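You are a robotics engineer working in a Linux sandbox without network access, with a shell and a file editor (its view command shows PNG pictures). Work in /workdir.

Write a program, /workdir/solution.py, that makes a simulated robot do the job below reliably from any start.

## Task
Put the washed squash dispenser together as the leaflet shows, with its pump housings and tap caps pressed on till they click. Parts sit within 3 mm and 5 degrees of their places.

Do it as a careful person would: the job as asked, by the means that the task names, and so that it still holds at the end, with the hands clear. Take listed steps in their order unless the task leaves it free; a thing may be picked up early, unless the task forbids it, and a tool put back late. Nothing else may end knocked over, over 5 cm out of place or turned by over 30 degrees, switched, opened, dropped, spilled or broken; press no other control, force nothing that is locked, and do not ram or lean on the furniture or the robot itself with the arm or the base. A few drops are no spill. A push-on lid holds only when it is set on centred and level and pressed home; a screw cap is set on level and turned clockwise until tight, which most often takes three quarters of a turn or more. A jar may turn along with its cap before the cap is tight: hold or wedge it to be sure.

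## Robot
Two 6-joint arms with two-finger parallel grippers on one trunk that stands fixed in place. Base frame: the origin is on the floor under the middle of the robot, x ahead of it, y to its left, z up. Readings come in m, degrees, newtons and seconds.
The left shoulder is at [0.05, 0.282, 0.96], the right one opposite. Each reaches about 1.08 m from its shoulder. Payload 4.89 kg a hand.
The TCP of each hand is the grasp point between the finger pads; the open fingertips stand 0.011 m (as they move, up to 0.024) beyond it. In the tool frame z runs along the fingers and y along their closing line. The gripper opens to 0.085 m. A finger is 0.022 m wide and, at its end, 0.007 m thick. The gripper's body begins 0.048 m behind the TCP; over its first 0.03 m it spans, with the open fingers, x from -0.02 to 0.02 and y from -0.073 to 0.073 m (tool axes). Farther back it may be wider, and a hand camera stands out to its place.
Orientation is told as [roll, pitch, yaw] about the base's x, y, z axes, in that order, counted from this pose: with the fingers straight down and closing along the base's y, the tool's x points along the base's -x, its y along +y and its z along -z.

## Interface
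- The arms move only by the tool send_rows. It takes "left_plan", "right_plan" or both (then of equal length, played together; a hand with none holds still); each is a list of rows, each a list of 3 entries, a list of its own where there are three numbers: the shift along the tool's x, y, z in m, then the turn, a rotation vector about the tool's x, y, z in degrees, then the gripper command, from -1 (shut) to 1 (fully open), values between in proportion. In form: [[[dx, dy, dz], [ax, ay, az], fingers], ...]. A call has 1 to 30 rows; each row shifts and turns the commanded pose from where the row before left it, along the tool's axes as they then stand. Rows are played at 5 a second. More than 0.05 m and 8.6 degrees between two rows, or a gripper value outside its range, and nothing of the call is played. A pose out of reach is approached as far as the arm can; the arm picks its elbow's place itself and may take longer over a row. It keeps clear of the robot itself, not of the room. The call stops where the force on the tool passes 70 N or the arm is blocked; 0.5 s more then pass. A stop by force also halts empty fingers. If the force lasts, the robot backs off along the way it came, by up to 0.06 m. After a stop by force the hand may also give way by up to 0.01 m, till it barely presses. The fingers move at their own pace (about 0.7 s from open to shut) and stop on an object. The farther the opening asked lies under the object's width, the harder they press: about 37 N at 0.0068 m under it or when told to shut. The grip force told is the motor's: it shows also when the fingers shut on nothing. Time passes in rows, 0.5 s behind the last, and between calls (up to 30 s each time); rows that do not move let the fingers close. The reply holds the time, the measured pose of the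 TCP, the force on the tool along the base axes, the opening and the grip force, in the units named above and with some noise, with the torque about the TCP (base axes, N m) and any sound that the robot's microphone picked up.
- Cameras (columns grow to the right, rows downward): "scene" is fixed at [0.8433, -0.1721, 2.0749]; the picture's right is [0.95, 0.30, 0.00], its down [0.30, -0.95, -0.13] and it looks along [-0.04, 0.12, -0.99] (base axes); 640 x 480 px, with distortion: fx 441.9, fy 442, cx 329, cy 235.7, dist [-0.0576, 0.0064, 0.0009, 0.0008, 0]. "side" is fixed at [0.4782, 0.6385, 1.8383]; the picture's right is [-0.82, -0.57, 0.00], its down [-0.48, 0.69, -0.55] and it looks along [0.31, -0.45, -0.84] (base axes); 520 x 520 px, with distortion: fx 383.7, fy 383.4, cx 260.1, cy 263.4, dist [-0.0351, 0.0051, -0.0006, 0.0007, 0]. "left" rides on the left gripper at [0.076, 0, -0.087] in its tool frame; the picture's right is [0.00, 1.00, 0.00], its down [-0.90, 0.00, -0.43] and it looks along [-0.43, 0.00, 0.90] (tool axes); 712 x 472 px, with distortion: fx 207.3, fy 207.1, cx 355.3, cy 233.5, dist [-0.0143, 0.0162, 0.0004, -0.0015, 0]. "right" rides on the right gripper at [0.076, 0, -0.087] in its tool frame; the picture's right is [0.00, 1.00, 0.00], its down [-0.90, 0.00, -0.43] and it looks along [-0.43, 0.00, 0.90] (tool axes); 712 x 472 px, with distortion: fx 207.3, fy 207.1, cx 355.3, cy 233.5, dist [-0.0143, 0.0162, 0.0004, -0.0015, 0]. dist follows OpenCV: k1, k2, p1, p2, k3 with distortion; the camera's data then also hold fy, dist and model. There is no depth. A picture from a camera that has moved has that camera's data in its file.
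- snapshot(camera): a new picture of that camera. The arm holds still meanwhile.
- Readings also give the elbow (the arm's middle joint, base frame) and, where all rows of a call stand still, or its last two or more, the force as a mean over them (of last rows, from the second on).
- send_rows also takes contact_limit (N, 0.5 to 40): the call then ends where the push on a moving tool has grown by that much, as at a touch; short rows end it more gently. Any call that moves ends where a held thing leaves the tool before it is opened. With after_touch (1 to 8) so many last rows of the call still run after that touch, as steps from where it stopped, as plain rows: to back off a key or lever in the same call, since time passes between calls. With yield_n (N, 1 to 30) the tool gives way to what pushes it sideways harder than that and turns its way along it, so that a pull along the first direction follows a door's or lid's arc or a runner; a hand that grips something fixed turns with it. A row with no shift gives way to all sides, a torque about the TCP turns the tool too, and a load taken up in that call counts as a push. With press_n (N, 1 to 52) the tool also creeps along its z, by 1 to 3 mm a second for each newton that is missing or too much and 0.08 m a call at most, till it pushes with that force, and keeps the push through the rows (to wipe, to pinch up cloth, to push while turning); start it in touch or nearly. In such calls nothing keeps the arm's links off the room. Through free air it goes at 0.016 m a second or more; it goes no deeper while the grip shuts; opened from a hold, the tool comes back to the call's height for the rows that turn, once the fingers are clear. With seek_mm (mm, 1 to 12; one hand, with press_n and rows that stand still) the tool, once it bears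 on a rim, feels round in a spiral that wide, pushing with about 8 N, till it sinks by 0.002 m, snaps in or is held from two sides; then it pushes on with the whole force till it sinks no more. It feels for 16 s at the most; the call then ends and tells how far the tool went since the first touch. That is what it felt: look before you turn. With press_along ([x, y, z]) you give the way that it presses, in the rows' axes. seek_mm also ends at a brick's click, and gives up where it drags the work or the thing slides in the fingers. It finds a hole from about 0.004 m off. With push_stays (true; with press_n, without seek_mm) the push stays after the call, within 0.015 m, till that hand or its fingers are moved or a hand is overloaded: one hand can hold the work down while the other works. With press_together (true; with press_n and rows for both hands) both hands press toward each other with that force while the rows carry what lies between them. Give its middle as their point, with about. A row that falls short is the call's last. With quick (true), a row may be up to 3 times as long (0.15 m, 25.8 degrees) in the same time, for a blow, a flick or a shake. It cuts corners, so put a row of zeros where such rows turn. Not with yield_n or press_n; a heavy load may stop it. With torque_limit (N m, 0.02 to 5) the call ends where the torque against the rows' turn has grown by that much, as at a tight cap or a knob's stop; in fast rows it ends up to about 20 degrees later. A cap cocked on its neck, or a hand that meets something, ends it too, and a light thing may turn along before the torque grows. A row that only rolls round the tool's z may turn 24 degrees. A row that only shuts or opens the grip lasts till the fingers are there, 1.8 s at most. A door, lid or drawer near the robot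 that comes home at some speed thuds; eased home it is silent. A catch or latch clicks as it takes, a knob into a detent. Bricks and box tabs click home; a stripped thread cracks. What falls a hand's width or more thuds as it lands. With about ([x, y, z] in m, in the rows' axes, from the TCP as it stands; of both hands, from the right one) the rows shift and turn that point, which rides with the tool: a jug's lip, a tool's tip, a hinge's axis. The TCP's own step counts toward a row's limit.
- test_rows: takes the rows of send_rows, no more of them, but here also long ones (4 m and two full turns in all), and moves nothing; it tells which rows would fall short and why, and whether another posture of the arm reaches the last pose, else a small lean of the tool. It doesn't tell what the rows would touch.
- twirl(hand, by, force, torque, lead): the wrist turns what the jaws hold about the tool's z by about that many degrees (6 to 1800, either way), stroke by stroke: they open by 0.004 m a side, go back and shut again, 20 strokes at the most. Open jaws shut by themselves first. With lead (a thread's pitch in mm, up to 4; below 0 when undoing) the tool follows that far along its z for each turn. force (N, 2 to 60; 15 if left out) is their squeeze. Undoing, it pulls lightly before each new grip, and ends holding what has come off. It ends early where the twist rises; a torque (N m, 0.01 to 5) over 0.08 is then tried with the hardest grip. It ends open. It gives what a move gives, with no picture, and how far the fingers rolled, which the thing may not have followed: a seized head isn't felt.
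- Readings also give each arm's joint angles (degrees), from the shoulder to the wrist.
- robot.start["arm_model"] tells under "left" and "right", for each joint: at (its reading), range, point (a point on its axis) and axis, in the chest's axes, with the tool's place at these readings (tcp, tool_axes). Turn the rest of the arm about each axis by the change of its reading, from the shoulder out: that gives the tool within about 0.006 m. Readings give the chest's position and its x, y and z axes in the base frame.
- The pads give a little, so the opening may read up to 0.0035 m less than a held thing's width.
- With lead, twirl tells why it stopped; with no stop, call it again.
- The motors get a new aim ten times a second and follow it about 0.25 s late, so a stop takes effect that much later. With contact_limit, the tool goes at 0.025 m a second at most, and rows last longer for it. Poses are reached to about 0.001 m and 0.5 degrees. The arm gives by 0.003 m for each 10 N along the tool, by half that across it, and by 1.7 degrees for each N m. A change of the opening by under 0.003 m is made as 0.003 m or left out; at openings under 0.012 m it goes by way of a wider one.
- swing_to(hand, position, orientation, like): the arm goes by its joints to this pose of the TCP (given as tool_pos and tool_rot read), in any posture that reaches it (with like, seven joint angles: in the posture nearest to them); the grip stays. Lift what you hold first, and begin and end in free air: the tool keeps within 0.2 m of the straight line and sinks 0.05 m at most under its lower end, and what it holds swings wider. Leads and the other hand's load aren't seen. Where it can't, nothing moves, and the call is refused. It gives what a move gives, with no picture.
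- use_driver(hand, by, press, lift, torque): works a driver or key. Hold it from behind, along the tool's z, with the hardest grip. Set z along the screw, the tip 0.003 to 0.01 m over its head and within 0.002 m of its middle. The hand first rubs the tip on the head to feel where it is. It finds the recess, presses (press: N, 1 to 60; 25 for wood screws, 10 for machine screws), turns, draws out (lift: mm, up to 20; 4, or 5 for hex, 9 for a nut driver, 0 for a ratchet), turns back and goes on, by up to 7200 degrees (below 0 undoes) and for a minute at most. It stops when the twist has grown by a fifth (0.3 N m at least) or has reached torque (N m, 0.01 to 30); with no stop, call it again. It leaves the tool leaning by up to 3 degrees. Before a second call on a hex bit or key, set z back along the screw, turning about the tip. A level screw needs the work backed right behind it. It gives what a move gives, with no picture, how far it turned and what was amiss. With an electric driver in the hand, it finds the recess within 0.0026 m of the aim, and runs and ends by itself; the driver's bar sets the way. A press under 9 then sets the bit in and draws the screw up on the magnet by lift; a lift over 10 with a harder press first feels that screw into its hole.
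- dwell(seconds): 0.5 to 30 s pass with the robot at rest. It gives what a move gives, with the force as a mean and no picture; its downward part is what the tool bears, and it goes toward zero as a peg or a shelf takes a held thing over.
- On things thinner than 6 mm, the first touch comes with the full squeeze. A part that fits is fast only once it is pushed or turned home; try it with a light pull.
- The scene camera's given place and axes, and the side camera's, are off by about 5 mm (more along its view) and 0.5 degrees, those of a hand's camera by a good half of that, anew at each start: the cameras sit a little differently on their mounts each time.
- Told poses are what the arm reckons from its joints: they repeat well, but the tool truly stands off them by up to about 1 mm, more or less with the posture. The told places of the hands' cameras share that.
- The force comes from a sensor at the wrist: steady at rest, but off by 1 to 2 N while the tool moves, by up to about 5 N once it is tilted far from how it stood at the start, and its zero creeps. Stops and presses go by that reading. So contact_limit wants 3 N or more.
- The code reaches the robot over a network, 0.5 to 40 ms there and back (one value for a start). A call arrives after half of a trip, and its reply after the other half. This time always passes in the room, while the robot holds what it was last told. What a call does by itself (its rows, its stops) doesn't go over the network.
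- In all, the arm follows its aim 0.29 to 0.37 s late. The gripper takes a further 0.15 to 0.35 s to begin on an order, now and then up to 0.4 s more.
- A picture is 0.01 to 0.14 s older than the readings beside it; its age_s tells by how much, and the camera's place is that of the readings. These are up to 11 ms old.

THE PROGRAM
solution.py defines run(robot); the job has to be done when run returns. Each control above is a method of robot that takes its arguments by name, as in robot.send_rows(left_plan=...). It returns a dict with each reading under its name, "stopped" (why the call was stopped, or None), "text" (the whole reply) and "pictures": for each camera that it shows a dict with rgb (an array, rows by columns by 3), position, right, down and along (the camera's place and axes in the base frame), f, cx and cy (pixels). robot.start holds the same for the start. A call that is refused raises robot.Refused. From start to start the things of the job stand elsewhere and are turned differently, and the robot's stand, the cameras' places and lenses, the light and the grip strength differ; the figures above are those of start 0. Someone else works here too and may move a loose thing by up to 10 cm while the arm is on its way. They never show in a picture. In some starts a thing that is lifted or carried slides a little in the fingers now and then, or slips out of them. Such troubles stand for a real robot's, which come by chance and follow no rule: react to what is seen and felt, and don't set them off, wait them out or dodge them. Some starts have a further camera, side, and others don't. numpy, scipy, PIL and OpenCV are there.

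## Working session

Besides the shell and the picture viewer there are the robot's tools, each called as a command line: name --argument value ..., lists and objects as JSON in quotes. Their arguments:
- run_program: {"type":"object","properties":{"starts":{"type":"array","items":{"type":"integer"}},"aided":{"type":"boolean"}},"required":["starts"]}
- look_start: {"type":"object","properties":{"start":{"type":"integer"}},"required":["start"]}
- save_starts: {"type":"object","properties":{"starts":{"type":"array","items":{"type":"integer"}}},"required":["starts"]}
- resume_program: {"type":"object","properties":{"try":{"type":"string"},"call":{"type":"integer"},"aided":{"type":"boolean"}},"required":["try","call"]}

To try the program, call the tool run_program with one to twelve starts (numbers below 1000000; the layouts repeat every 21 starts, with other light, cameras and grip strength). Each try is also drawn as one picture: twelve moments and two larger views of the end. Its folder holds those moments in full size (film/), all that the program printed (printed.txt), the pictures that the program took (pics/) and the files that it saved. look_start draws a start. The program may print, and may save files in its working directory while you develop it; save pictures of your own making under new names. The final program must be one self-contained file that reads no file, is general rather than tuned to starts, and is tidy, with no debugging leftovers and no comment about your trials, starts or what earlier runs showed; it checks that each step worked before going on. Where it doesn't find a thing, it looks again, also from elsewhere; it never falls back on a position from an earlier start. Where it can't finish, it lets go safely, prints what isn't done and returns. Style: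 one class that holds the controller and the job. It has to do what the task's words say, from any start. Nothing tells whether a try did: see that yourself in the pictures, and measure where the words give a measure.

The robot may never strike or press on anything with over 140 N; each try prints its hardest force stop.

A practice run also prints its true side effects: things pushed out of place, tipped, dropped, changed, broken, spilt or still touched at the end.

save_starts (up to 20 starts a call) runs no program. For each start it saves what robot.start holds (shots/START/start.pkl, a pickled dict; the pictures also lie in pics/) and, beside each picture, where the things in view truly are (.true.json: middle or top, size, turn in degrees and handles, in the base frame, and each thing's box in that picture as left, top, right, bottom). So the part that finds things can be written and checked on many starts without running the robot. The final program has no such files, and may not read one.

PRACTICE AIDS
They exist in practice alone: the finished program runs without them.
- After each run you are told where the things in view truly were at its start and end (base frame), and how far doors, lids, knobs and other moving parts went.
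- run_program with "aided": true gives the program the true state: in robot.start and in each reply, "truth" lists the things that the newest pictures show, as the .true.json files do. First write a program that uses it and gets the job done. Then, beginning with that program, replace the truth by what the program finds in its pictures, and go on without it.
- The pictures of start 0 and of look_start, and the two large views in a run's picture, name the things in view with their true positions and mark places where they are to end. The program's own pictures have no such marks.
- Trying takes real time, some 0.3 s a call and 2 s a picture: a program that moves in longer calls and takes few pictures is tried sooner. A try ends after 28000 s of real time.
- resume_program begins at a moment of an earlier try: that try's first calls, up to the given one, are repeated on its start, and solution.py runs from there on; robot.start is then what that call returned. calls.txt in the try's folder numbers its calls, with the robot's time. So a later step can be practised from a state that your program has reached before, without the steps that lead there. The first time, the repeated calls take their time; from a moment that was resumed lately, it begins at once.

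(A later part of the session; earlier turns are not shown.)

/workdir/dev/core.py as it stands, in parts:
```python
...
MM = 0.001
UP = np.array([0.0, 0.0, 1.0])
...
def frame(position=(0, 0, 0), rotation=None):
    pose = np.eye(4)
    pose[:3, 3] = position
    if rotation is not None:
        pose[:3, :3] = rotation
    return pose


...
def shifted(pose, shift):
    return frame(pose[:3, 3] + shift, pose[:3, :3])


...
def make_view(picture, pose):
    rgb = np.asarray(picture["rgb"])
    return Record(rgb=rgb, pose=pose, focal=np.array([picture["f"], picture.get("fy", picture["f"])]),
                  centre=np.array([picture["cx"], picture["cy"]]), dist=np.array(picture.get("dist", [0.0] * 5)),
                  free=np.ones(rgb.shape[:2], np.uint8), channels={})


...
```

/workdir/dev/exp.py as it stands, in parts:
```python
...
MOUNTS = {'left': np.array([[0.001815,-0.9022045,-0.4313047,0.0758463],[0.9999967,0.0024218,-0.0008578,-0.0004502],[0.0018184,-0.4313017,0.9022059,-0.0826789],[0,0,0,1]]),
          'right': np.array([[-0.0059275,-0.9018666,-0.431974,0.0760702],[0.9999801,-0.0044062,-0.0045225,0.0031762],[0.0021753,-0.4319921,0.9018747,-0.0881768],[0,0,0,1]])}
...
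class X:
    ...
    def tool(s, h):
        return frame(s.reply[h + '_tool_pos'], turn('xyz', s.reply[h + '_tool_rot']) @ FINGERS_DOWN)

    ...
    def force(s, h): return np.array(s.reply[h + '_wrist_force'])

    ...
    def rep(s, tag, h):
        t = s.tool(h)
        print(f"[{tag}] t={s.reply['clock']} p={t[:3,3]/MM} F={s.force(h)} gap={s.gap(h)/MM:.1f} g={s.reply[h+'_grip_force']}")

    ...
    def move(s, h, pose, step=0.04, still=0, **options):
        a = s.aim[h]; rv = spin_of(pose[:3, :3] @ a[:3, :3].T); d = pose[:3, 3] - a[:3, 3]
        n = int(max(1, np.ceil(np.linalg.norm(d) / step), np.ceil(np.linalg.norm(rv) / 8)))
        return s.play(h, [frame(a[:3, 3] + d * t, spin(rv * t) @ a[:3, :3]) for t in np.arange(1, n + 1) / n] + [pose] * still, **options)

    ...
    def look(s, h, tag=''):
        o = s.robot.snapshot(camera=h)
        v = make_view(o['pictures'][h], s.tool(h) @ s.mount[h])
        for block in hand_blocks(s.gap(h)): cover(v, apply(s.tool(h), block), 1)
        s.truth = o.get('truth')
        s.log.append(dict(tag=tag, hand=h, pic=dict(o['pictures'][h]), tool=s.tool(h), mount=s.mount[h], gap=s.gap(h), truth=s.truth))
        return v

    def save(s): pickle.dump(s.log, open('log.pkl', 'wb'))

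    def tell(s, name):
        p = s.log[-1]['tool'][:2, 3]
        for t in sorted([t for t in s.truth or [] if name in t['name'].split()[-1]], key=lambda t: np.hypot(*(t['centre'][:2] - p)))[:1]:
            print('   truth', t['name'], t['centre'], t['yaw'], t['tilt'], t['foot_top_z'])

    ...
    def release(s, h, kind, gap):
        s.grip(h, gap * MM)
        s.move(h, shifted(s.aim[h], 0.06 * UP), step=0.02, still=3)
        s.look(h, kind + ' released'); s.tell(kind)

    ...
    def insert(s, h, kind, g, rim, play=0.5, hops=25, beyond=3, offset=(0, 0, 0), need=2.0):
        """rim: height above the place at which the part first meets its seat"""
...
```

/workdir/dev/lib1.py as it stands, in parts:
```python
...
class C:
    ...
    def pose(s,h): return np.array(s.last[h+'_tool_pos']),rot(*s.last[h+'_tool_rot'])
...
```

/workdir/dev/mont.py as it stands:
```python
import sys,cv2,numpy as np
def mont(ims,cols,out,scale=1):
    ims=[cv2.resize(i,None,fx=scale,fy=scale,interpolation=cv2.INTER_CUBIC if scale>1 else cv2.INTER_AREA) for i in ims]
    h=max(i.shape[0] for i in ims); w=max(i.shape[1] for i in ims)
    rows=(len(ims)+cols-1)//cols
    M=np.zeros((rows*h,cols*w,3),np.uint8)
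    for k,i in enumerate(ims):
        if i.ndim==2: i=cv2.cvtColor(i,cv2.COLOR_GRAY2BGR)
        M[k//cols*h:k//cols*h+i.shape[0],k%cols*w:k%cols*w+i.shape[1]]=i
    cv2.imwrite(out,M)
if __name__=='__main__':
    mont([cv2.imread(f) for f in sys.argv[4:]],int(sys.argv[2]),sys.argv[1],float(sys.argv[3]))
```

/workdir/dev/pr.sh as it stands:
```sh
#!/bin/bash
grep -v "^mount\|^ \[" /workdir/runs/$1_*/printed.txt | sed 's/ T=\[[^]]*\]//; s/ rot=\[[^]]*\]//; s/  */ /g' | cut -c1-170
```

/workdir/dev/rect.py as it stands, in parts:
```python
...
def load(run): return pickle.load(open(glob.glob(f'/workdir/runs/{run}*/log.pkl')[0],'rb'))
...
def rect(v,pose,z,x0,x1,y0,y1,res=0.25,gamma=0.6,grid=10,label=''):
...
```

resume_program --try "013_start0" --call 275 --aided true

```text
start 0: the program ran to its end; ended at 489 s after 67 calls; force stops 0; side effects: sd bowl0 is still touched; picture: runs/014_start0/film.png
truly, at the start (base frame, m): drip pan middle [0.697, 0.001, 0.751], turned -89.0 degrees; drip grid middle [0.697, 0.286, 0.755], turned -88.0 degrees; bowl seal middle [0.74, 0.447, 0.745], turned 0.0 degrees; pump bush middle [0.749, -0.093, 0.747], turned -74.0 degrees; impeller middle [0.78, -0.327, 0.746], turned -125.0 degrees; spray tube middle [0.69, -0.357, 0.777], turned -67.0 degrees; dispenser bowl middle [0.983, 0.233, 0.808], turned -81.0 degrees; tap piston middle [0.655, -0.233, 0.762], turned -1.0 degrees; bowl lid middle [0.95, 0.413, 0.755], turned -146.0 degrees; bowl seal middle [0.784, 0.336, 0.745], turned 158.0 degrees; pump bush middle [0.779, -0.394, 0.747], turned -89.0 degrees; impeller middle [0.79, -0.464, 0.746], turned 54.0 degrees; spray tube middle [0.71, -0.403, 0.777], turned -67.0 degrees; dispenser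 bowl middle [0.951, -0.269, 0.808], turned -81.0 degrees; tap piston middle [0.709, -0.463, 0.762], turned -37.0 degrees; bowl lid middle [0.986, -0.453, 0.755], turned -76.0 degrees
truly, at the end (base frame, m): drip pan middle [0.818, 0.0, 0.763], turned -90.0 degrees; drip grid middle [0.818, -0.001, 0.771], turned -90.0 degrees; bowl seal middle [0.74, 0.447, 0.745], turned 0.0 degrees; spray tube middle [0.95, 0.062, 0.958], turned -47.0 degrees; dispenser bowl middle [0.898, 0.063, 0.949], turned -91.0 degrees; tap piston middle [0.822, 0.064, 0.902], turned 23.0 degrees; bowl lid middle [0.95, 0.413, 0.755], turned -146.0 degrees; bowl seal middle [0.95, 0.063, 0.88], turned 125.0 degrees; pump bush middle [0.779, -0.394, 0.747], turned -89.0 degrees; impeller middle [0.79, -0.464, 0.746], turned 54.0 degrees; spray tube middle [0.71, -0.403, 0.777], turned -67.0 degrees; dispenser bowl middle [0.951, -0.269, 0.808], turned -81.0 degrees; tap piston middle [0.709, -0.463, 0.762], turned -37.0 degrees; bowl lid middle [0.986, -0.453, 0.755], turned -76.0 degrees; pump housing middle [0.95, 0.063, 0.92], turned -94.0 degrees; tap cap middle [0.818, 0.064, 0.922], turned -94.0 degrees
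, 0.98]
   hop 0 1 [0. 0.] landed [0.64 0.23 1.82] F [1.4 0.9 3. ]
   part in base frame [-127.25    0.17   11.84] rpy [-0.06 -0.1   0.01]
   truth tap piston [0.824, 0.064, 0.91] 24.0 1 [0.887, 0.932]
[grip] t=432.6 p=[813.6  64.  947.9] F=[1.6 0.7 2.1] gap=22.3 g=0.1
   truth tap piston [0.823, 0.064, 0.909] 24.0 0 [0.887, 0.932]
==== fetch cap
table fit [724.43 143.69 739.27] rpy [  0.   0. -45.] 0.99 154 [0.11 0.11 0.4  0.01 0.01 0.01]
   truth tap cap [0.724, 0.143, 0.756] -103.0 0 [0.74, 0.772]
[grip] t=458.4 p=[718.1 150.3 769.2] F=[-3.3  3.2 -1.4] gap=34.1 g=36.7
in hand cap change [0.35 0.02 0.23] rpy [-0.1  -0.04  0.  ] 0.98 49 [0.38 0.13 0.41 0.35 0.88 0.01]
   truth tap cap [0.724, 0.143, 0.816] -103.0 0 [0.8, 0.832]
base fit [951.78  64.17 874.93] rpy [-0.    0.   -0.21] 0.67 67 [0.26 1.49 0.76 0.01 0.01 0.67]
in hand cap change [0.02 0.   0.2 ] rpy [-0.02 -0.06  0.  ] 0.9 45 [0.39 0.13 0.43 0.35 0.89 0.01]
   truth tap cap [0.821, 0.065, 0.957] -93.0 0 [0.941, 0.973]
[lower] t=475.4 p=[816.6  70.1 942.5] F=[-3.8  3.1 -0.9] gap=34.1 g=36.9
   part in base frame [-127.37   -0.08   38.08] rpy [ -0.04  -0.2  -34.92]
   truth tap cap [0.823, 0.064, 0.929] -93.0 0 [0.913, 0.945]
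   truth dispenser bowl [0.906, 0.063, 0.942] -90.0 0 [0.875, 1.01]
[press] t=476.7 p=[816.4  70.  942.3] F=[-3.9  3.2  3.1] gap=34.1 g=36.7
   part in base frame [-127.46   -0.21   37.92] rpy [  0.04  -0.4  -34.96]
[press] t=477.9 p=[816.1  70.  941.6] F=[-5.3  3.1  6.1] gap=34.1 g=36.5
   part in base frame [-127.66   -0.24   37.25] rpy [  0.11  -0.6  -34.99]
[press] t=479.2 p=[815.6  69.8 941. ] F=[-7.1  3.5  8.8] gap=34.1 g=36.7
   part in base frame [-128.15   -0.33   36.63] rpy [  0.19  -0.5  -34.63]
[press] t=480.5 p=[813.7  69.7 939. ] F=[-9.8  3.9 10.5] gap=34.1 g=36.3
   part in base frame [-130.12   -0.45   34.62] rpy [  0.11  -0.4  -34.69]
[press] t=481.8 p=[813.2  69.6 937.7] F=[-10.1   3.4  11.4] gap=34.1 g=36.7
   part in base frame [-130.62   -0.55   33.32] rpy [  0.11  -0.4  -34.69]
[press] t=483.0 p=[813.2  69.8 931.9] F=[-6.2  3.1  6.7] gap=34.1 g=37.0
   part in base frame [-130.55   -0.34   27.53] rpy [  0.19  -0.5  -34.63]
   truth tap cap [0.82, 0.064, 0.919] -92.0 1 [0.903, 0.935]
   truth dispenser bowl [0.893, 0.063, 0.952] -90.0 16 [0.861, 1.043]
[grip] t=486.5 p=[813.3  69.9 935. ] F=[-3.7  3.  -2.1] gap=43.7 g=0.1
   truth tap cap [0.818, 0.064, 0.922] -94.0 10 [0.903, 0.941]
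   truth dispenser bowl [0.898, 0.063, 0.949] -91.0 10 [0.866, 1.032]
```

```bash
cd /workdir
tail -16 runs/014*/calls.txt | tr '\n' ';'; dev/pr.sh 014 | head -9
cat >> dev/exp.py <<'E'

    def push(s, h, way, top, f0, name):
        z0 = s.tool(h)[2, 3]; want = 0
        for i in range(30):
            f = s.force(h) - f0
            if f[2] > top: break
            want = f[2] + 3
            step = (np.array(way) * want + f) * [0.22, 0.22, 0.6]
            s.move(h, shifted(s.aim[h], np.clip(step, -2.5, 2.5) * MM), still=2); print('push', f, s.force(h) - f0, s.tool(h)[:3, 3] / MM)
            if i % 3 == 2: s.look(h); s.tell('bowl')
            if 'snap' in s.reply['text'] or s.tool(h)[2, 3] < z0 - 6 * MM: break
E
cat > dev/e7.py <<'E'
def run(robot):
    x = X(robot, MOUNTS)
    try:
        h = 'left'
        f0 = x.force(h) - 1.0 * UP
        x.push(h, [0.8, 0, -1], 48, f0, 'cap'); x.look(h); x.tell('cap'); x.tell('bowl')
        x.move(h, shifted(x.tool(h), [-0.0005, 0, 0.0005]), still=2); x.rep('relax', h)
        x.release(h, 'cap', 44); x.tell('bowl')
    finally:
        x.save()
E
cat dev/core.py dev/exp.py dev/e7.py > solution.py
```

```text
327 469.3 s snapshot;328 470.8 s send_rows;329 472.3 s send_rows;330 475.4 s send_rows;331 475.4 s snapshot;332 476.7 s send_rows;333 477.9 s send_rows;334 479.2 s send_rows;335 480.5 s send_rows;336 481.8 s send_rows;337 483.0 s send_rows;338 483.0 s snapshot;339 484.3 s send_rows;340 486.5 s send_rows;341 488.6 s send_rows;342 488.6 s snapshot;==== fetch piston
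table fit [ 654.84 -232.38 739.96] rpy [ -0. -0. -25.] 0.84 74 [0.2 0.21 0.75 0.01 0.01 0.01]
 truth tap piston [0.655, -0.233, 0.762] -1.0 0 [0.74, 0.785]
[grip] t=411.9 p=[ 645.6 -228.6 800.7] F=[2.3 0.1 3.3] gap=12.1 g=36.6
in hand piston change [-0.45 0. -0.01] rpy [ 0.02 -0.3 -0. ] 0.44 4 [0.76 0.15 0.5 0.49 0.89 0.01]
 truth tap piston [0.655, -0.233, 0.822] -1.0 0 [0.8, 0.845]
base fit [949.81 63.76 875.28] rpy [-0. 0. 0.02] 0.98 98 [0.26 1.49 0.78 0.01 0.01 0.67]
in hand piston change [-0.35 -0. -0. ] rpy [ 0. -0. -0.] 0.33 3 [0.51 0.15 0.5 0.5 1. 0.01]
 truth tap piston [0.823, 0.064, 0.957] 24.0 1 [0.935, 0.98]
```

resume_program --try "014_start0" --call 330 --aided true

```text
start 0: the program ran to its end; ended at 491 s after 17 calls; force stops 0; side effects: none; picture: runs/015_start0/film.png
truly, at the start (base frame, m): drip pan middle [0.697, 0.001, 0.751], turned -89.0 degrees; drip grid middle [0.697, 0.286, 0.755], turned -88.0 degrees; bowl seal middle [0.74, 0.447, 0.745], turned 0.0 degrees; pump bush middle [0.749, -0.093, 0.747], turned -74.0 degrees; impeller middle [0.78, -0.327, 0.746], turned -125.0 degrees; spray tube middle [0.69, -0.357, 0.777], turned -67.0 degrees; dispenser bowl middle [0.983, 0.233, 0.808], turned -81.0 degrees; tap piston middle [0.655, -0.233, 0.762], turned -1.0 degrees; bowl lid middle [0.95, 0.413, 0.755], turned -146.0 degrees; bowl seal middle [0.784, 0.336, 0.745], turned 158.0 degrees; pump bush middle [0.779, -0.394, 0.747], turned -89.0 degrees; impeller middle [0.79, -0.464, 0.746], turned 54.0 degrees; spray tube middle [0.71, -0.403, 0.777], turned -67.0 degrees; dispenser bowl middle [0.951, -0.269, 0.808], turned -81.0 degrees; tap piston middle [0.709, -0.463, 0.762], turned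 -37.0 degrees; bowl lid middle [0.986, -0.453, 0.755], turned -76.0 degrees
truly, at the end (base frame, m): drip pan middle [0.818, 0.0, 0.763], turned -90.0 degrees; drip grid middle [0.818, -0.001, 0.771], turned -90.0 degrees; bowl seal middle [0.74, 0.447, 0.745], turned 0.0 degrees; spray tube middle [0.95, 0.062, 0.958], turned -47.0 degrees; dispenser bowl middle [0.906, 0.063, 0.942], turned -90.0 degrees; tap piston middle [0.824, 0.064, 0.909], turned 24.0 degrees; bowl lid middle [0.95, 0.413, 0.755], turned -146.0 degrees; bowl seal middle [0.951, 0.062, 0.88], turned 125.0 degrees; pump bush middle [0.779, -0.394, 0.747], turned -89.0 degrees; impeller middle [0.79, -0.464, 0.746], turned 54.0 degrees; spray tube middle [0.71, -0.403, 0.777], turned -67.0 degrees; dispenser bowl middle [0.951, -0.269, 0.808], turned -81.0 degrees; tap piston middle [0.709, -0.463, 0.762], turned -37.0 degrees; bowl lid middle [0.986, -0.453, 0.755], turned -76.0 degrees; pump housing middle [0.95, 0.063, 0.92], turned -94.0 degrees; tap cap middle [0.823, 0.063, 0.928], turned -93.0 degrees
push [0. 0. 1.] [-1.1 -0.3  4.1] [817.3  69.9 942.3]
push [-1.1 -0.3  4.1] [-3.8  1.1  7.7] [817.4  69.7 942.2]
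push [-3.8  1.1  7.7] [-5.4 -0.3  9.1] [817.2  69.9 942.3]
   truth dispenser bowl [0.906, 0.063, 0.943] -90.0 0 [0.875, 1.01]
push [-5.4 -0.3  9.1] [-9.   1.5 13.3] [817.7  69.6 942.3]
push [-9.   1.5 13.3] [-9.3 -0.3 15.8] [817.5  69.7 942.1]
push [-9.3 -0.3 15.8] [-13.6   0.5  18.3] [818.   69.9 942.3]
   truth dispenser bowl [0.906, 0.063, 0.943] -90.0 0 [0.875, 1.01]
push [-13.6   0.5  18.3] [-15.6   1.3  21.7] [818.1  69.9 942.2]
push [-15.6   1.3  21.7] [-18.5   1.3  25. ] [818.1  70.  942.1]
   TEXT ['heard: snap']
push [-18.5   1.3  25. ] [-23.8   1.4  26.8] [817.6  69.7 941. ]
   truth dispenser bowl [0.907, 0.063, 0.943] -90.0 0 [0.875, 1.01]
   truth tap cap [0.824, 0.064, 0.928] -93.0 0 [0.912, 0.944]
   truth dispenser bowl [0.907, 0.063, 0.943] -90.0 0 [0.875, 1.01]
[relax] t=488.2 p=[817.   69.8 941.2] F=[-2.8  3.4 -1.4] gap=34.1 g=36.2
[grip] t=489.4 p=[817.   69.7 941.3] F=[-3.7  3.2 -1.6] gap=43.7 g=0.1
   truth tap cap [0.823, 0.063, 0.928] -93.0 0 [0.912, 0.944]
   truth dispenser bowl [0.906, 0.063, 0.942] -90.0 0 [0.875, 1.01]
```

```bash
cd /workdir
python3 - <<'E'
import sys; sys.path.insert(0,'/workdir/dev')
from rect import *
L=pickle.load(open('runs/005_start0/log.pkl','rb'))
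R=[k for k in L if k[0]=='right'][:3]
ims=[]
I=np.eye(4)
def mk(p): return make_view(p,frame(p['position'],np.c_[p['right'],p['down'],p['along']]))
st=pickle.load(open('shots/0/start.pkl','rb'))
vs=[mk(k[2]) for k in R]+[mk(st['pictures']['scene'])]
for v in vs:
    ims.append(rect(v,I,1040,-300,700,-1000,-400,1.5,0.9,100,str(v.pose[:3,3].round(2))))
mont(ims,4,'/tmp/m.png')
E
```

```text
(no output)
```

View /tmp/m.png

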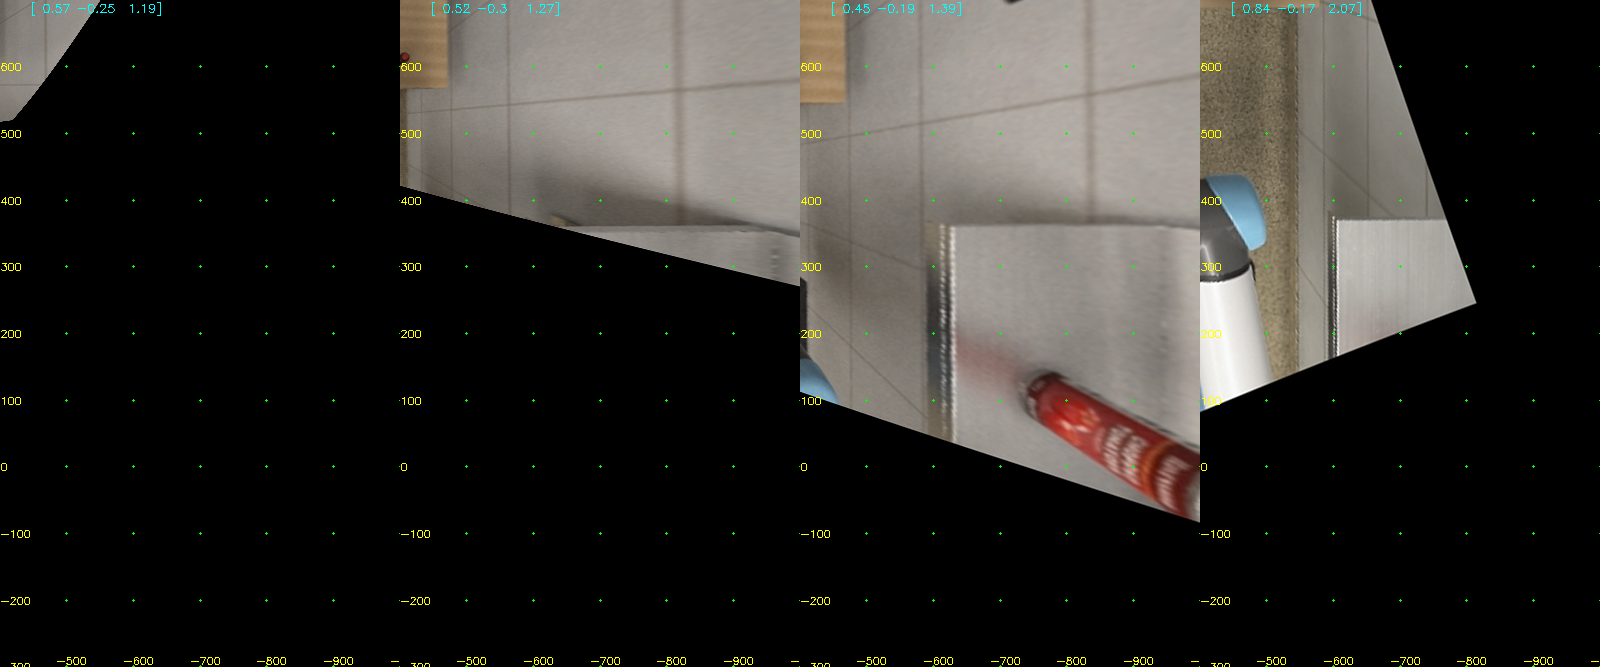

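```bash
cd /workdir; wc -l dev/*; cat dev/core.py
```

```text
   53 dev/ba.py
    1 dev/base1.pkl
    3 dev/base2.pkl
    0 dev/cal0.pkl
  387 dev/core.py
    8 dev/crop.py
   28 dev/e1.py
   30 dev/e2.py
   24 dev/e3.py
   30 dev/e4.py
   16 dev/e5.py
   21 dev/e6.py
   10 dev/e7.py
  123 dev/ef.py
  230 dev/exp.py
   24 dev/geo.py
   16 dev/grip.pkl
   49 dev/lib0.py
   75 dev/lib1.py
   33 dev/m_base.py
   56 dev/m_grip.py
   35 dev/m_parts.py
   19 dev/m_parts2.py
   12 dev/mont.py
    2 dev/pr.sh
   31 dev/rect.py
   20 dev/v1.py
   13 dev/vl.py
   12 dev/zoom.py
 1361 total
from types import SimpleNamespace as Record

import cv2
import numpy as np
from scipy.spatial.transform import Rotation

MM = 0.001
UP = np.array([0.0, 0.0, 1.0])
SIDE = {"left": 1, "right": -1}

# ---------------------------------------------------------------- poses


def frame(position=(0, 0, 0), rotation=None):
    pose = np.eye(4)
    pose[:3, 3] = position
    if rotation is not None:
        pose[:3, :3] = rotation
    return pose


def turn(axes, degrees):
    return Rotation.from_euler(axes, degrees, degrees=True).as_matrix()


def spin(vector):
    return Rotation.from_rotvec(vector, degrees=True).as_matrix()


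def spin_of(rotation):
    return Rotation.from_matrix(rotation).as_rotvec(degrees=True)


def upright(position, yaw=0.0):
    return frame(position, turn("z", yaw))


def shifted(pose, shift):
    return frame(pose[:3, 3] + shift, pose[:3, :3])


def inverse(pose):
    return frame(-pose[:3, :3].T @ pose[:3, 3], pose[:3, :3].T)


def apply(pose, points):
    return np.asarray(points) @ pose[:3, :3].T + pose[:3, 3]


def yaw_of(pose):
    return np.degrees(np.arctan2(pose[1, 0], pose[0, 0]))


def tilt_of(pose):
    return np.degrees(np.arccos(np.clip(pose[2, 2], -1, 1)))


def wrap(degrees, period=360.0):
    return (degrees + period / 2) % period - period / 2


# ---------------------------------------------------------------- arm and hand

FINGERS_DOWN = np.diag([-1.0, 1.0, -1.0])
UPPER_ARM, FOREARM, WRIST_ASIDE, WRIST_AHEAD, HAND = 0.425, 0.392, 0.134, 0.1, 0.242
OPEN = 0.085
CAMERA_MOUNT = frame([0.0764, 0, -0.0868], turn("y", -25.57) @ turn("z", 90))


def leaning(heading, lean, camera_on_top=True):
    """Tool axes with the fingers leaning towards the heading and closing level."""
    return turn("yz", [-lean, heading]) @ FINGERS_DOWN @ turn("z", 180 * camera_on_top)


def shoulder(hand):
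    return np.array([0.06, 0.42 * SIDE[hand], 0.96])


def joints_for(hand, poses):
    """Joint angles for tool poses, and how far the arm is from being stretched out."""
    x, y, z = (poses[..., :3, i] for i in range(3))
    wrist = poses[..., :3, 3] - HAND * z - shoulder(hand)
    radius = np.maximum(np.hypot(wrist[..., 0], wrist[..., 1]), WRIST_ASIDE)
    pan = np.arctan2(wrist[..., 1], wrist[..., 0]) + SIDE[hand] * np.arcsin(WRIST_ASIDE / radius)
    ahead = np.stack([np.cos(pan), np.sin(pan), 0 * pan], -1)
    left = np.cross(UP, ahead)
    axis = np.cross(z, left)
    axis /= np.linalg.norm(axis, axis=-1, keepdims=True) + 1e-9
    wrist = wrist - WRIST_AHEAD * axis
    out, up = (wrist * ahead).sum(-1), wrist[..., 2]
    span = np.hypot(out, up)
    elbow = np.arccos(np.clip((span**2 - UPPER_ARM**2 - FOREARM**2) / (2 * UPPER_ARM * FOREARM), -1, 1))
    lift = np.arctan2(out, up) - np.arctan2(FOREARM * np.sin(elbow), UPPER_ARM + FOREARM * np.cos(elbow))
    pitch = np.arctan2(axis[..., 2], (axis * ahead).sum(-1))
    swing = np.arcsin(np.clip((z * left).sum(-1), -1, 1))
    roll = np.arctan2((axis * y).sum(-1), -(axis * x).sum(-1))
    return np.degrees(np.stack([pan, lift, elbow, pitch, swing, roll], -1)), UPPER_ARM + FOREARM - span


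def arm_at(hand, joints):
    """Tool poses for joint angles, and the corners of the arm from the elbow to the wrist."""
    pan, lift, elbow, pitch, swing, roll = np.moveaxis(np.radians(joints)[..., None], -2, 0)
    ahead = np.concatenate([np.cos(pan), np.sin(pan), 0 * pan], -1)
    left = np.cross(UP, ahead)
    first = shoulder(hand) + UPPER_ARM * (ahead * np.sin(lift) + UP * np.cos(lift))
    second = first + FOREARM * (ahead * np.sin(lift + elbow) + UP * np.cos(lift + elbow))
    third = second - SIDE[hand] * WRIST_ASIDE * left
    axis = ahead * np.cos(pitch) + UP * np.sin(pitch)
    fourth = third + WRIST_AHEAD * axis
    z = (ahead * np.sin(pitch) - UP * np.cos(pitch)) * np.cos(swing) + left * np.sin(swing)
    x = -axis * np.cos(roll) - np.cross(z, axis) * np.sin(roll)
    poses = np.zeros(z.shape[:-1] + (4, 4))
    poses[..., :3, :] = np.stack([x, np.cross(z, x), z, fourth + HAND * z], -1)
    poses[..., 3, 3] = 1
    return poses, np.stack([first, second, third, fourth], -2)


def fingertip(gap):
    """How far the fingertips stand beyond the TCP at this opening."""
    return np.sqrt(0.0575**2 - (gap / 2 - 0.0055) ** 2) - 0.033


def hand_blocks(gap):
    """Convex pieces that cover the gripper as its own camera sees it (tool axes)."""
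    y, tip = gap / 2 / MM, fingertip(gap) / MM
    outlines = [(12, [(y, tip), (y + 8, tip), (y + 8, tip - 38), (y, tip - 38)]),
                (8, [(y + 6, tip - 6), (y + 14, tip - 12), (y + 15, tip - 38), (y + 28, tip - 46), (y + 6, tip - 50)]),
                (19, [(y + 1, tip - 42), (y + 13, tip - 38), (y + 16, tip - 46), (20, -80), (5, -75)]),
                (14, [(y + 18, tip - 46), (y + 31, tip - 45), (max(y + 30, 60), -75), (y + 18, -75)]),
                (20, [(0, -48), (24, -48), (30, -75), (0, -75)])]
    return [np.array([(x, side * b, c) for x in (-half, half) for b, c in points]) * MM
            for half, points in outlines for side in (-1, 1)]


# ---------------------------------------------------------------- cameras

# Each channel is a mix of red, green and blue in which a part stands out from what lies round it.
CHANNELS = {"dark": (-0.5, -0.5, 0), "light": (0.33, 0.33, 0.33), "any": (0.33, 0.33, 0.33),
            "white": (0, 0, 1), "red": (1, -1.3, 0), "blue": (-0.55, 0, 1), "steel": (-1.1, 0, 1.6)}


def make_view(picture, pose):
    rgb = np.asarray(picture["rgb"])
    return Record(rgb=rgb, pose=pose, focal=np.array([picture["f"], picture.get("fy", picture["f"])]),
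                  centre=np.array([picture["cx"], picture["cy"]]), dist=np.array(picture.get("dist", [0.0] * 5)),
                  free=np.ones(rgb.shape[:2], np.uint8), channels={})


def project(view, points):
    local = (points - view.pose[:3, 3]) @ view.pose[:3, :3]
    depth = np.maximum(local[..., 2], 1e-3)
    x, y = local[..., 0] / depth, local[..., 1] / depth
    r2 = np.minimum(x * x + y * y, 5.0)
    k1, k2, p1, p2, k3 = view.dist
    gain = 1 + r2 * (k1 + r2 * (k2 + r2 * k3))
    bent = np.stack([x * gain + 2 * p1 * x * y + p2 * (r2 + 2 * x * x),
                     y * gain + p1 * (r2 + 2 * y * y) + 2 * p2 * x * y], -1)
    return np.clip(bent * view.focal + view.centre, -5000, 5000)


def sample(image, pixels, mode=cv2.INTER_LINEAR):
    grid = pixels.astype(np.float32).reshape(-1, pixels.shape[-2], 2)
    values = cv2.remap(image, grid, None, mode, borderMode=cv2.BORDER_CONSTANT, borderValue=0)
    return values.reshape(pixels.shape[:-1] + image.shape[2:])


def cover(view, points, margin=3):
    """Mark the convex hull of these points as hiding what lies behind it."""
    hull = cv2.convexHull(project(view, points).astype(np.int32))
    cv2.fillConvexPoly(view.free, hull, 0)
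    cv2.polylines(view.free, [hull], True, 0, 2 * margin + 1)


def channel(view, name):
    if name not in view.channels:
        mix = view.rgb.astype(np.float32) @ np.array(CHANNELS[name], np.float32)
        view.channels[name] = cv2.GaussianBlur(mix, (0, 0), 0.6)
    return view.channels[name]


# ---------------------------------------------------------------- outlines (mm, in the part's frame)
# An edge is (points, tangents, outward directions, channel); eye is the camera's place.


def ring(radius, z, colour, inward=False, at=(0, 0), keep=None):
    angle = np.linspace(0, 2 * np.pi, int(np.clip(2.5 * radius, 20, 64)), endpoint=False)
    out = np.c_[np.cos(angle), np.sin(angle), 0 * angle]
    points = np.array([*at, z]) + radius * out
    chosen = np.ones(len(out), bool) if keep is None else keep(points, -out if inward else out)
    return points[chosen], np.cross(UP, out)[chosen], (-out if inward else out)[chosen], colour


def stroke(a, b, out, colour, count=16):
    a, b = np.array(a, float), np.array(b, float)
    along = np.linspace(0.08, 0.92, count)[:, None]
    return (a + (b - a) * along, np.tile((b - a) / np.linalg.norm(b - a), (count, 1)),
            np.tile(np.array(out, float), (count, 1)), colour)


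def facing(eye, wanted=True):
    return lambda points, out: (((eye - points) * out).sum(1) > 0) == wanted


def flanks(eye, radius, low, high, colour, at=(0, 0)):
    """The two straight sides of a cylinder's silhouette."""
    away = eye[:2] - at
    if np.linalg.norm(away) * (high - low) < 4 * np.linalg.norm(eye - [*at, high]) or np.linalg.norm(away) < 1.5 * radius:
        return []
    edges = []
    for side in (-1, 1):
        angle = np.arctan2(away[1], away[0]) + side * np.arccos(radius / np.linalg.norm(away))
        out = np.array([np.cos(angle), np.sin(angle), 0])
        foot = np.array([*at, 0]) + radius * out
        edges.append(stroke(foot + low * UP, foot + high * UP, out, colour, 6))
    return edges


def drum(eye, radius, low, high, colour):
    return [ring(radius, high, colour, keep=facing(eye, eye[2] < high)),
            ring(radius, low, colour, keep=facing(eye, eye[2] > low))] + flanks(eye, radius, low, high, colour)


def slab(eye, half_x, half_y, low, high, colour, centre=0.0):
    edges = []
    for out, along in (((1, 0), (0, 1)), ((-1, 0), (0, 1)), ((0, 1), (1, 0)), ((0, -1), (1, 0))):
        middle = np.array(out) * (half_x, half_y) + (centre, 0)
        reach = np.array(along) * (half_x, half_y)
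        z = low if (eye[:2] - middle) @ out > 0 else high
        edges.append(stroke([*(middle - reach), z], [*(middle + reach), z], [*out, 0], colour,
                            int(8 + reach.sum() / 4)))
    return edges


def seal_edges(eye):
    return drum(eye, 29, 0.5, 9.3, "red") + [ring(23.1, 9, "red", True, keep=facing(eye, False)),
                                             ring(23.1, 0.5, "red", True, keep=facing(eye))]


def bush_edges(eye):
    return [ring(5.95, 14, "white"), ring(3.2, 14, "white", True)]


def impeller_edges(eye):
    return drum(eye, 17.9, 0, 6.5, "dark")


def housing_edges(eye):
    return drum(eye, 25.3, 0.3, 27.3, "blue") + [ring(6.3, 40, "blue", True)]


def tube_edges(eye):
    return [ring(6, 64, "white"), ring(3.8, 64, "white", True)] + flanks(eye, 6, 20, 60, "white")


def piston_edges(eye):
    return [ring(5.9, 44, "white", keep=facing(eye, False)), ring(6.8, 0.5, "red", keep=facing(eye))] + flanks(eye, 6, 24, 44, "white") + flanks(eye, 6.8, 0, 22, "red")


def cap_edges(eye):
    return drum(eye, 16.8, 0, 24, "dark") + drum(eye, 9.7, 24, 30, "red")


def pan_edges(eye):
    return slab(eye, 28, 105, 0.5, 21.7, "dark")


def grid_edges(eye):
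    return slab(eye, 23.5, 100.5, 0, 17, "steel")


def lid_edges(eye):
    return slab(eye, 71.7, 58.7, 7.7, 10, "dark")


TAP = (-128.0, 0.0)


def tap_edges(eye):
    return [ring(12.3, 44, "white", at=TAP), ring(7.5, 44, "white", True, at=TAP)]


def bowl_edges(eye):
    return ([ring(35, 9.7, "light", keep=facing(eye, False)), ring(29.6, 9.7, "light", True)] + tap_edges(eye)
            + slab(eye, 70.2, 56.7, 134.7, 134.7, "white", -21))


def hub_edges(eye, at=(0, 0)):
    return [ring(21.8, 163, "light", at=at)]


def base_edges(eye):
    edges = hub_edges(eye, (0, 63)) + hub_edges(eye, (0, -63))
    if eye[0] < 50:
        edges.append(stroke([55.4, -115, 133.5], [55.4, 115, 133.5], [1, 0, 0], "dark", 30))
    z = 0 if eye[0] < -171 else 10
    if eye[0] < -80:
        edges.append(stroke([-171.4, -128, z], [-171.4, 128, z], [-1, 0, 0], "dark", 30))
    for side in (-1, 1):
        if side * eye[1] < 120:
            edges.append(stroke([-85, side * 129, 139], [45, side * 129, 139], [0, side, 0], "dark", 20))
        if eye[0] < -100:
            z = 0 if side * eye[1] > 130 else 10
            edges.append(stroke([-171, side * 130.4, z], [-105, side * 130.4, z], [0, side, 0], "dark", 10))
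    return edges


# Straight edges of one open finger and the palm: two ends, the outward direction and the number of samples.
GRIPPER_LINES = [
    ((12.09, -71.54, -59.43), (12.11, -73.58, -43.15), (0.7, -0.7, -0.1), 16),
    ((-11.56, -59.94, -55.39), (-11.58, -61.69, -41.83), (-0.5, 0.8, 0.1), 12),
    ((17.04, -39.35, -54.9), (16.9, -30.83, -64.94), (0.2, -0.7, -0.6), 12),
    ((16.66, -30.55, -46.85), (16.7, -21.04, -57.95), (0.0, 0.8, 0.7), 12),
    ((-9.12, -41.9, 3.91), (-9.94, -42.29, -25.84), (-0.4, 0.9, 0.0), 12),
    ((7.1, -42.06, 10.6), (-6.6, -42.23, 10.95), (0.0, 0.9, 0.4), 6),
    ((11.85, -47.55, 7.58), (10.74, -42.38, 8.99), (0.8, 0.0, 0.6), 5),
    ((7.38, -55.86, -10.14), (7.2, -56.02, -21.95), (0.6, -0.8, 0.0), 6),
    ((7.48, -66.29, -32.35), (6.66, -61.72, -29.75), (0.7, -0.2, 0.7), 6),
    ((10.01, -14.39, -47.32), (9.82, -8.0, -47.19), (0.5, 0.0, 0.9), 6),
    ((9.91, -6.28, -47.7), (9.72, -1.28, -48.94), (0.4, 0.2, 0.9), 5),
]


def gripper_edges(eye):
    return [stroke(*(np.array(line[:3]) * [1, side, 1]), "dark", line[3]) for line in GRIPPER_LINES for side in (-1, 1)]


def match_edges(view, edges, pose, reach):
    """For each visible outline point the nearest strong edge along its normal in the picture."""
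    steps = np.arange(-reach - 1, reach + 1.01, 0.25)
    found = []
    for points, tangents, outs, colour in edges(apply(inverse(pose), view.pose[:3, 3]) / MM):
        if not len(points):
            continue
        world = apply(pose, points * MM)
        pixels = project(view, world)
        seen = sample(view.free, pixels, cv2.INTER_NEAREST) > 0
        if not seen.any():
            continue
        world, pixels = world[seen], pixels[seen]
        along = project(view, world + 1e-4 * tangents[seen] @ pose[:3, :3].T) - pixels
        along /= np.linalg.norm(along, axis=1, keepdims=True) + 1e-12
        normal = along[:, ::-1] * [-1, 1]
        outward = project(view, world + 1e-4 * outs[seen] @ pose[:3, :3].T) - pixels
        normal *= np.where((normal * outward).sum(1) < 0, -1, 1)[:, None]
        line = pixels[:, None] + steps[:, None] * normal[:, None]
        profile = sum(sample(channel(view, colour), line + k * along[:, None], cv2.INTER_CUBIC) for k in (-1, 0, 1)) / 3
        drop = profile[:, :-4] - profile[:, 4:]
        if colour == "any":
            drop = np.abs(drop)
        before, here, after = drop[:, :-2], drop[:, 1:-1], drop[:, 2:]
        merit = here * ((here >= before) & (here > after)) * np.exp(-0.5 * (steps[3:-3] / reach) ** 2)
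        best = np.arange(len(merit)), merit.argmax(1)
        offset = steps[3:-3][best[1]] + 0.125 * (before - after)[best] / np.minimum((before - 2 * here + after)[best], -1e-6)
        strength = np.where(merit[best] > 0, here[best], 0)
        found.append(np.c_[points[seen] * MM, pixels + np.clip(offset, -reach - 1, reach + 1)[:, None] * normal, normal, strength])
    return np.vstack(found) if found else np.zeros((0, 8))


def fit(edges, views, guess, spread, reaches=(6, 4, 2.5, 1.5)):
    """Move a part from the guess till its outline lies on the edges in the views.

    spread: how far the guess may be off along (mm) and about (degrees) the part's axes."""
    def moved(x):
        return guess @ frame(x[:3] * MM, spin(x[3:]))

    def misses(x):
        pose = moved(x)
        return np.concatenate([((project(view, apply(pose, m[:, :3])) - m[:, 3:5]) * m[:, 5:7]).sum(1)
                               for view, m in zip(views, matches)])

    x, stiffness = np.zeros(6), 1 / np.maximum(spread, 1e-3) ** 2
    for reach in reaches:
        matches = [match_edges(view, edges, moved(x), reach) for view in views]
        strength = np.concatenate([m[:, 7] for m in matches])
        if len(strength) < 8:
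            return Record(pose=guess, score=0.0, count=0, doubt=np.array(spread, float))
        trust = np.clip((strength - 2) / 10, 0, 1)
        miss = misses(x)
        slope = np.stack([(misses(x + 1e-3 * step) - miss) / 1e-3 for step in np.eye(6)], 1)
        change = np.zeros(6)
        for width in np.geomspace(reach, max(0.35, reach / 6), 6):
            weight = trust / (1 + ((miss + slope @ change) / width) ** 2) / max(1.0, reach / 2) ** 2
            normal = slope.T @ (slope * weight[:, None]) + np.diag(stiffness)
            change = -np.linalg.solve(normal, slope.T @ (weight * miss) + stiffness * x)
        x = x + change
    good = (np.abs(misses(x)) < 0.8) & (strength > 4)
    return Record(pose=moved(x), score=good.mean(), count=int(good.sum()), doubt=np.sqrt(np.diag(np.linalg.inv(normal))))
```

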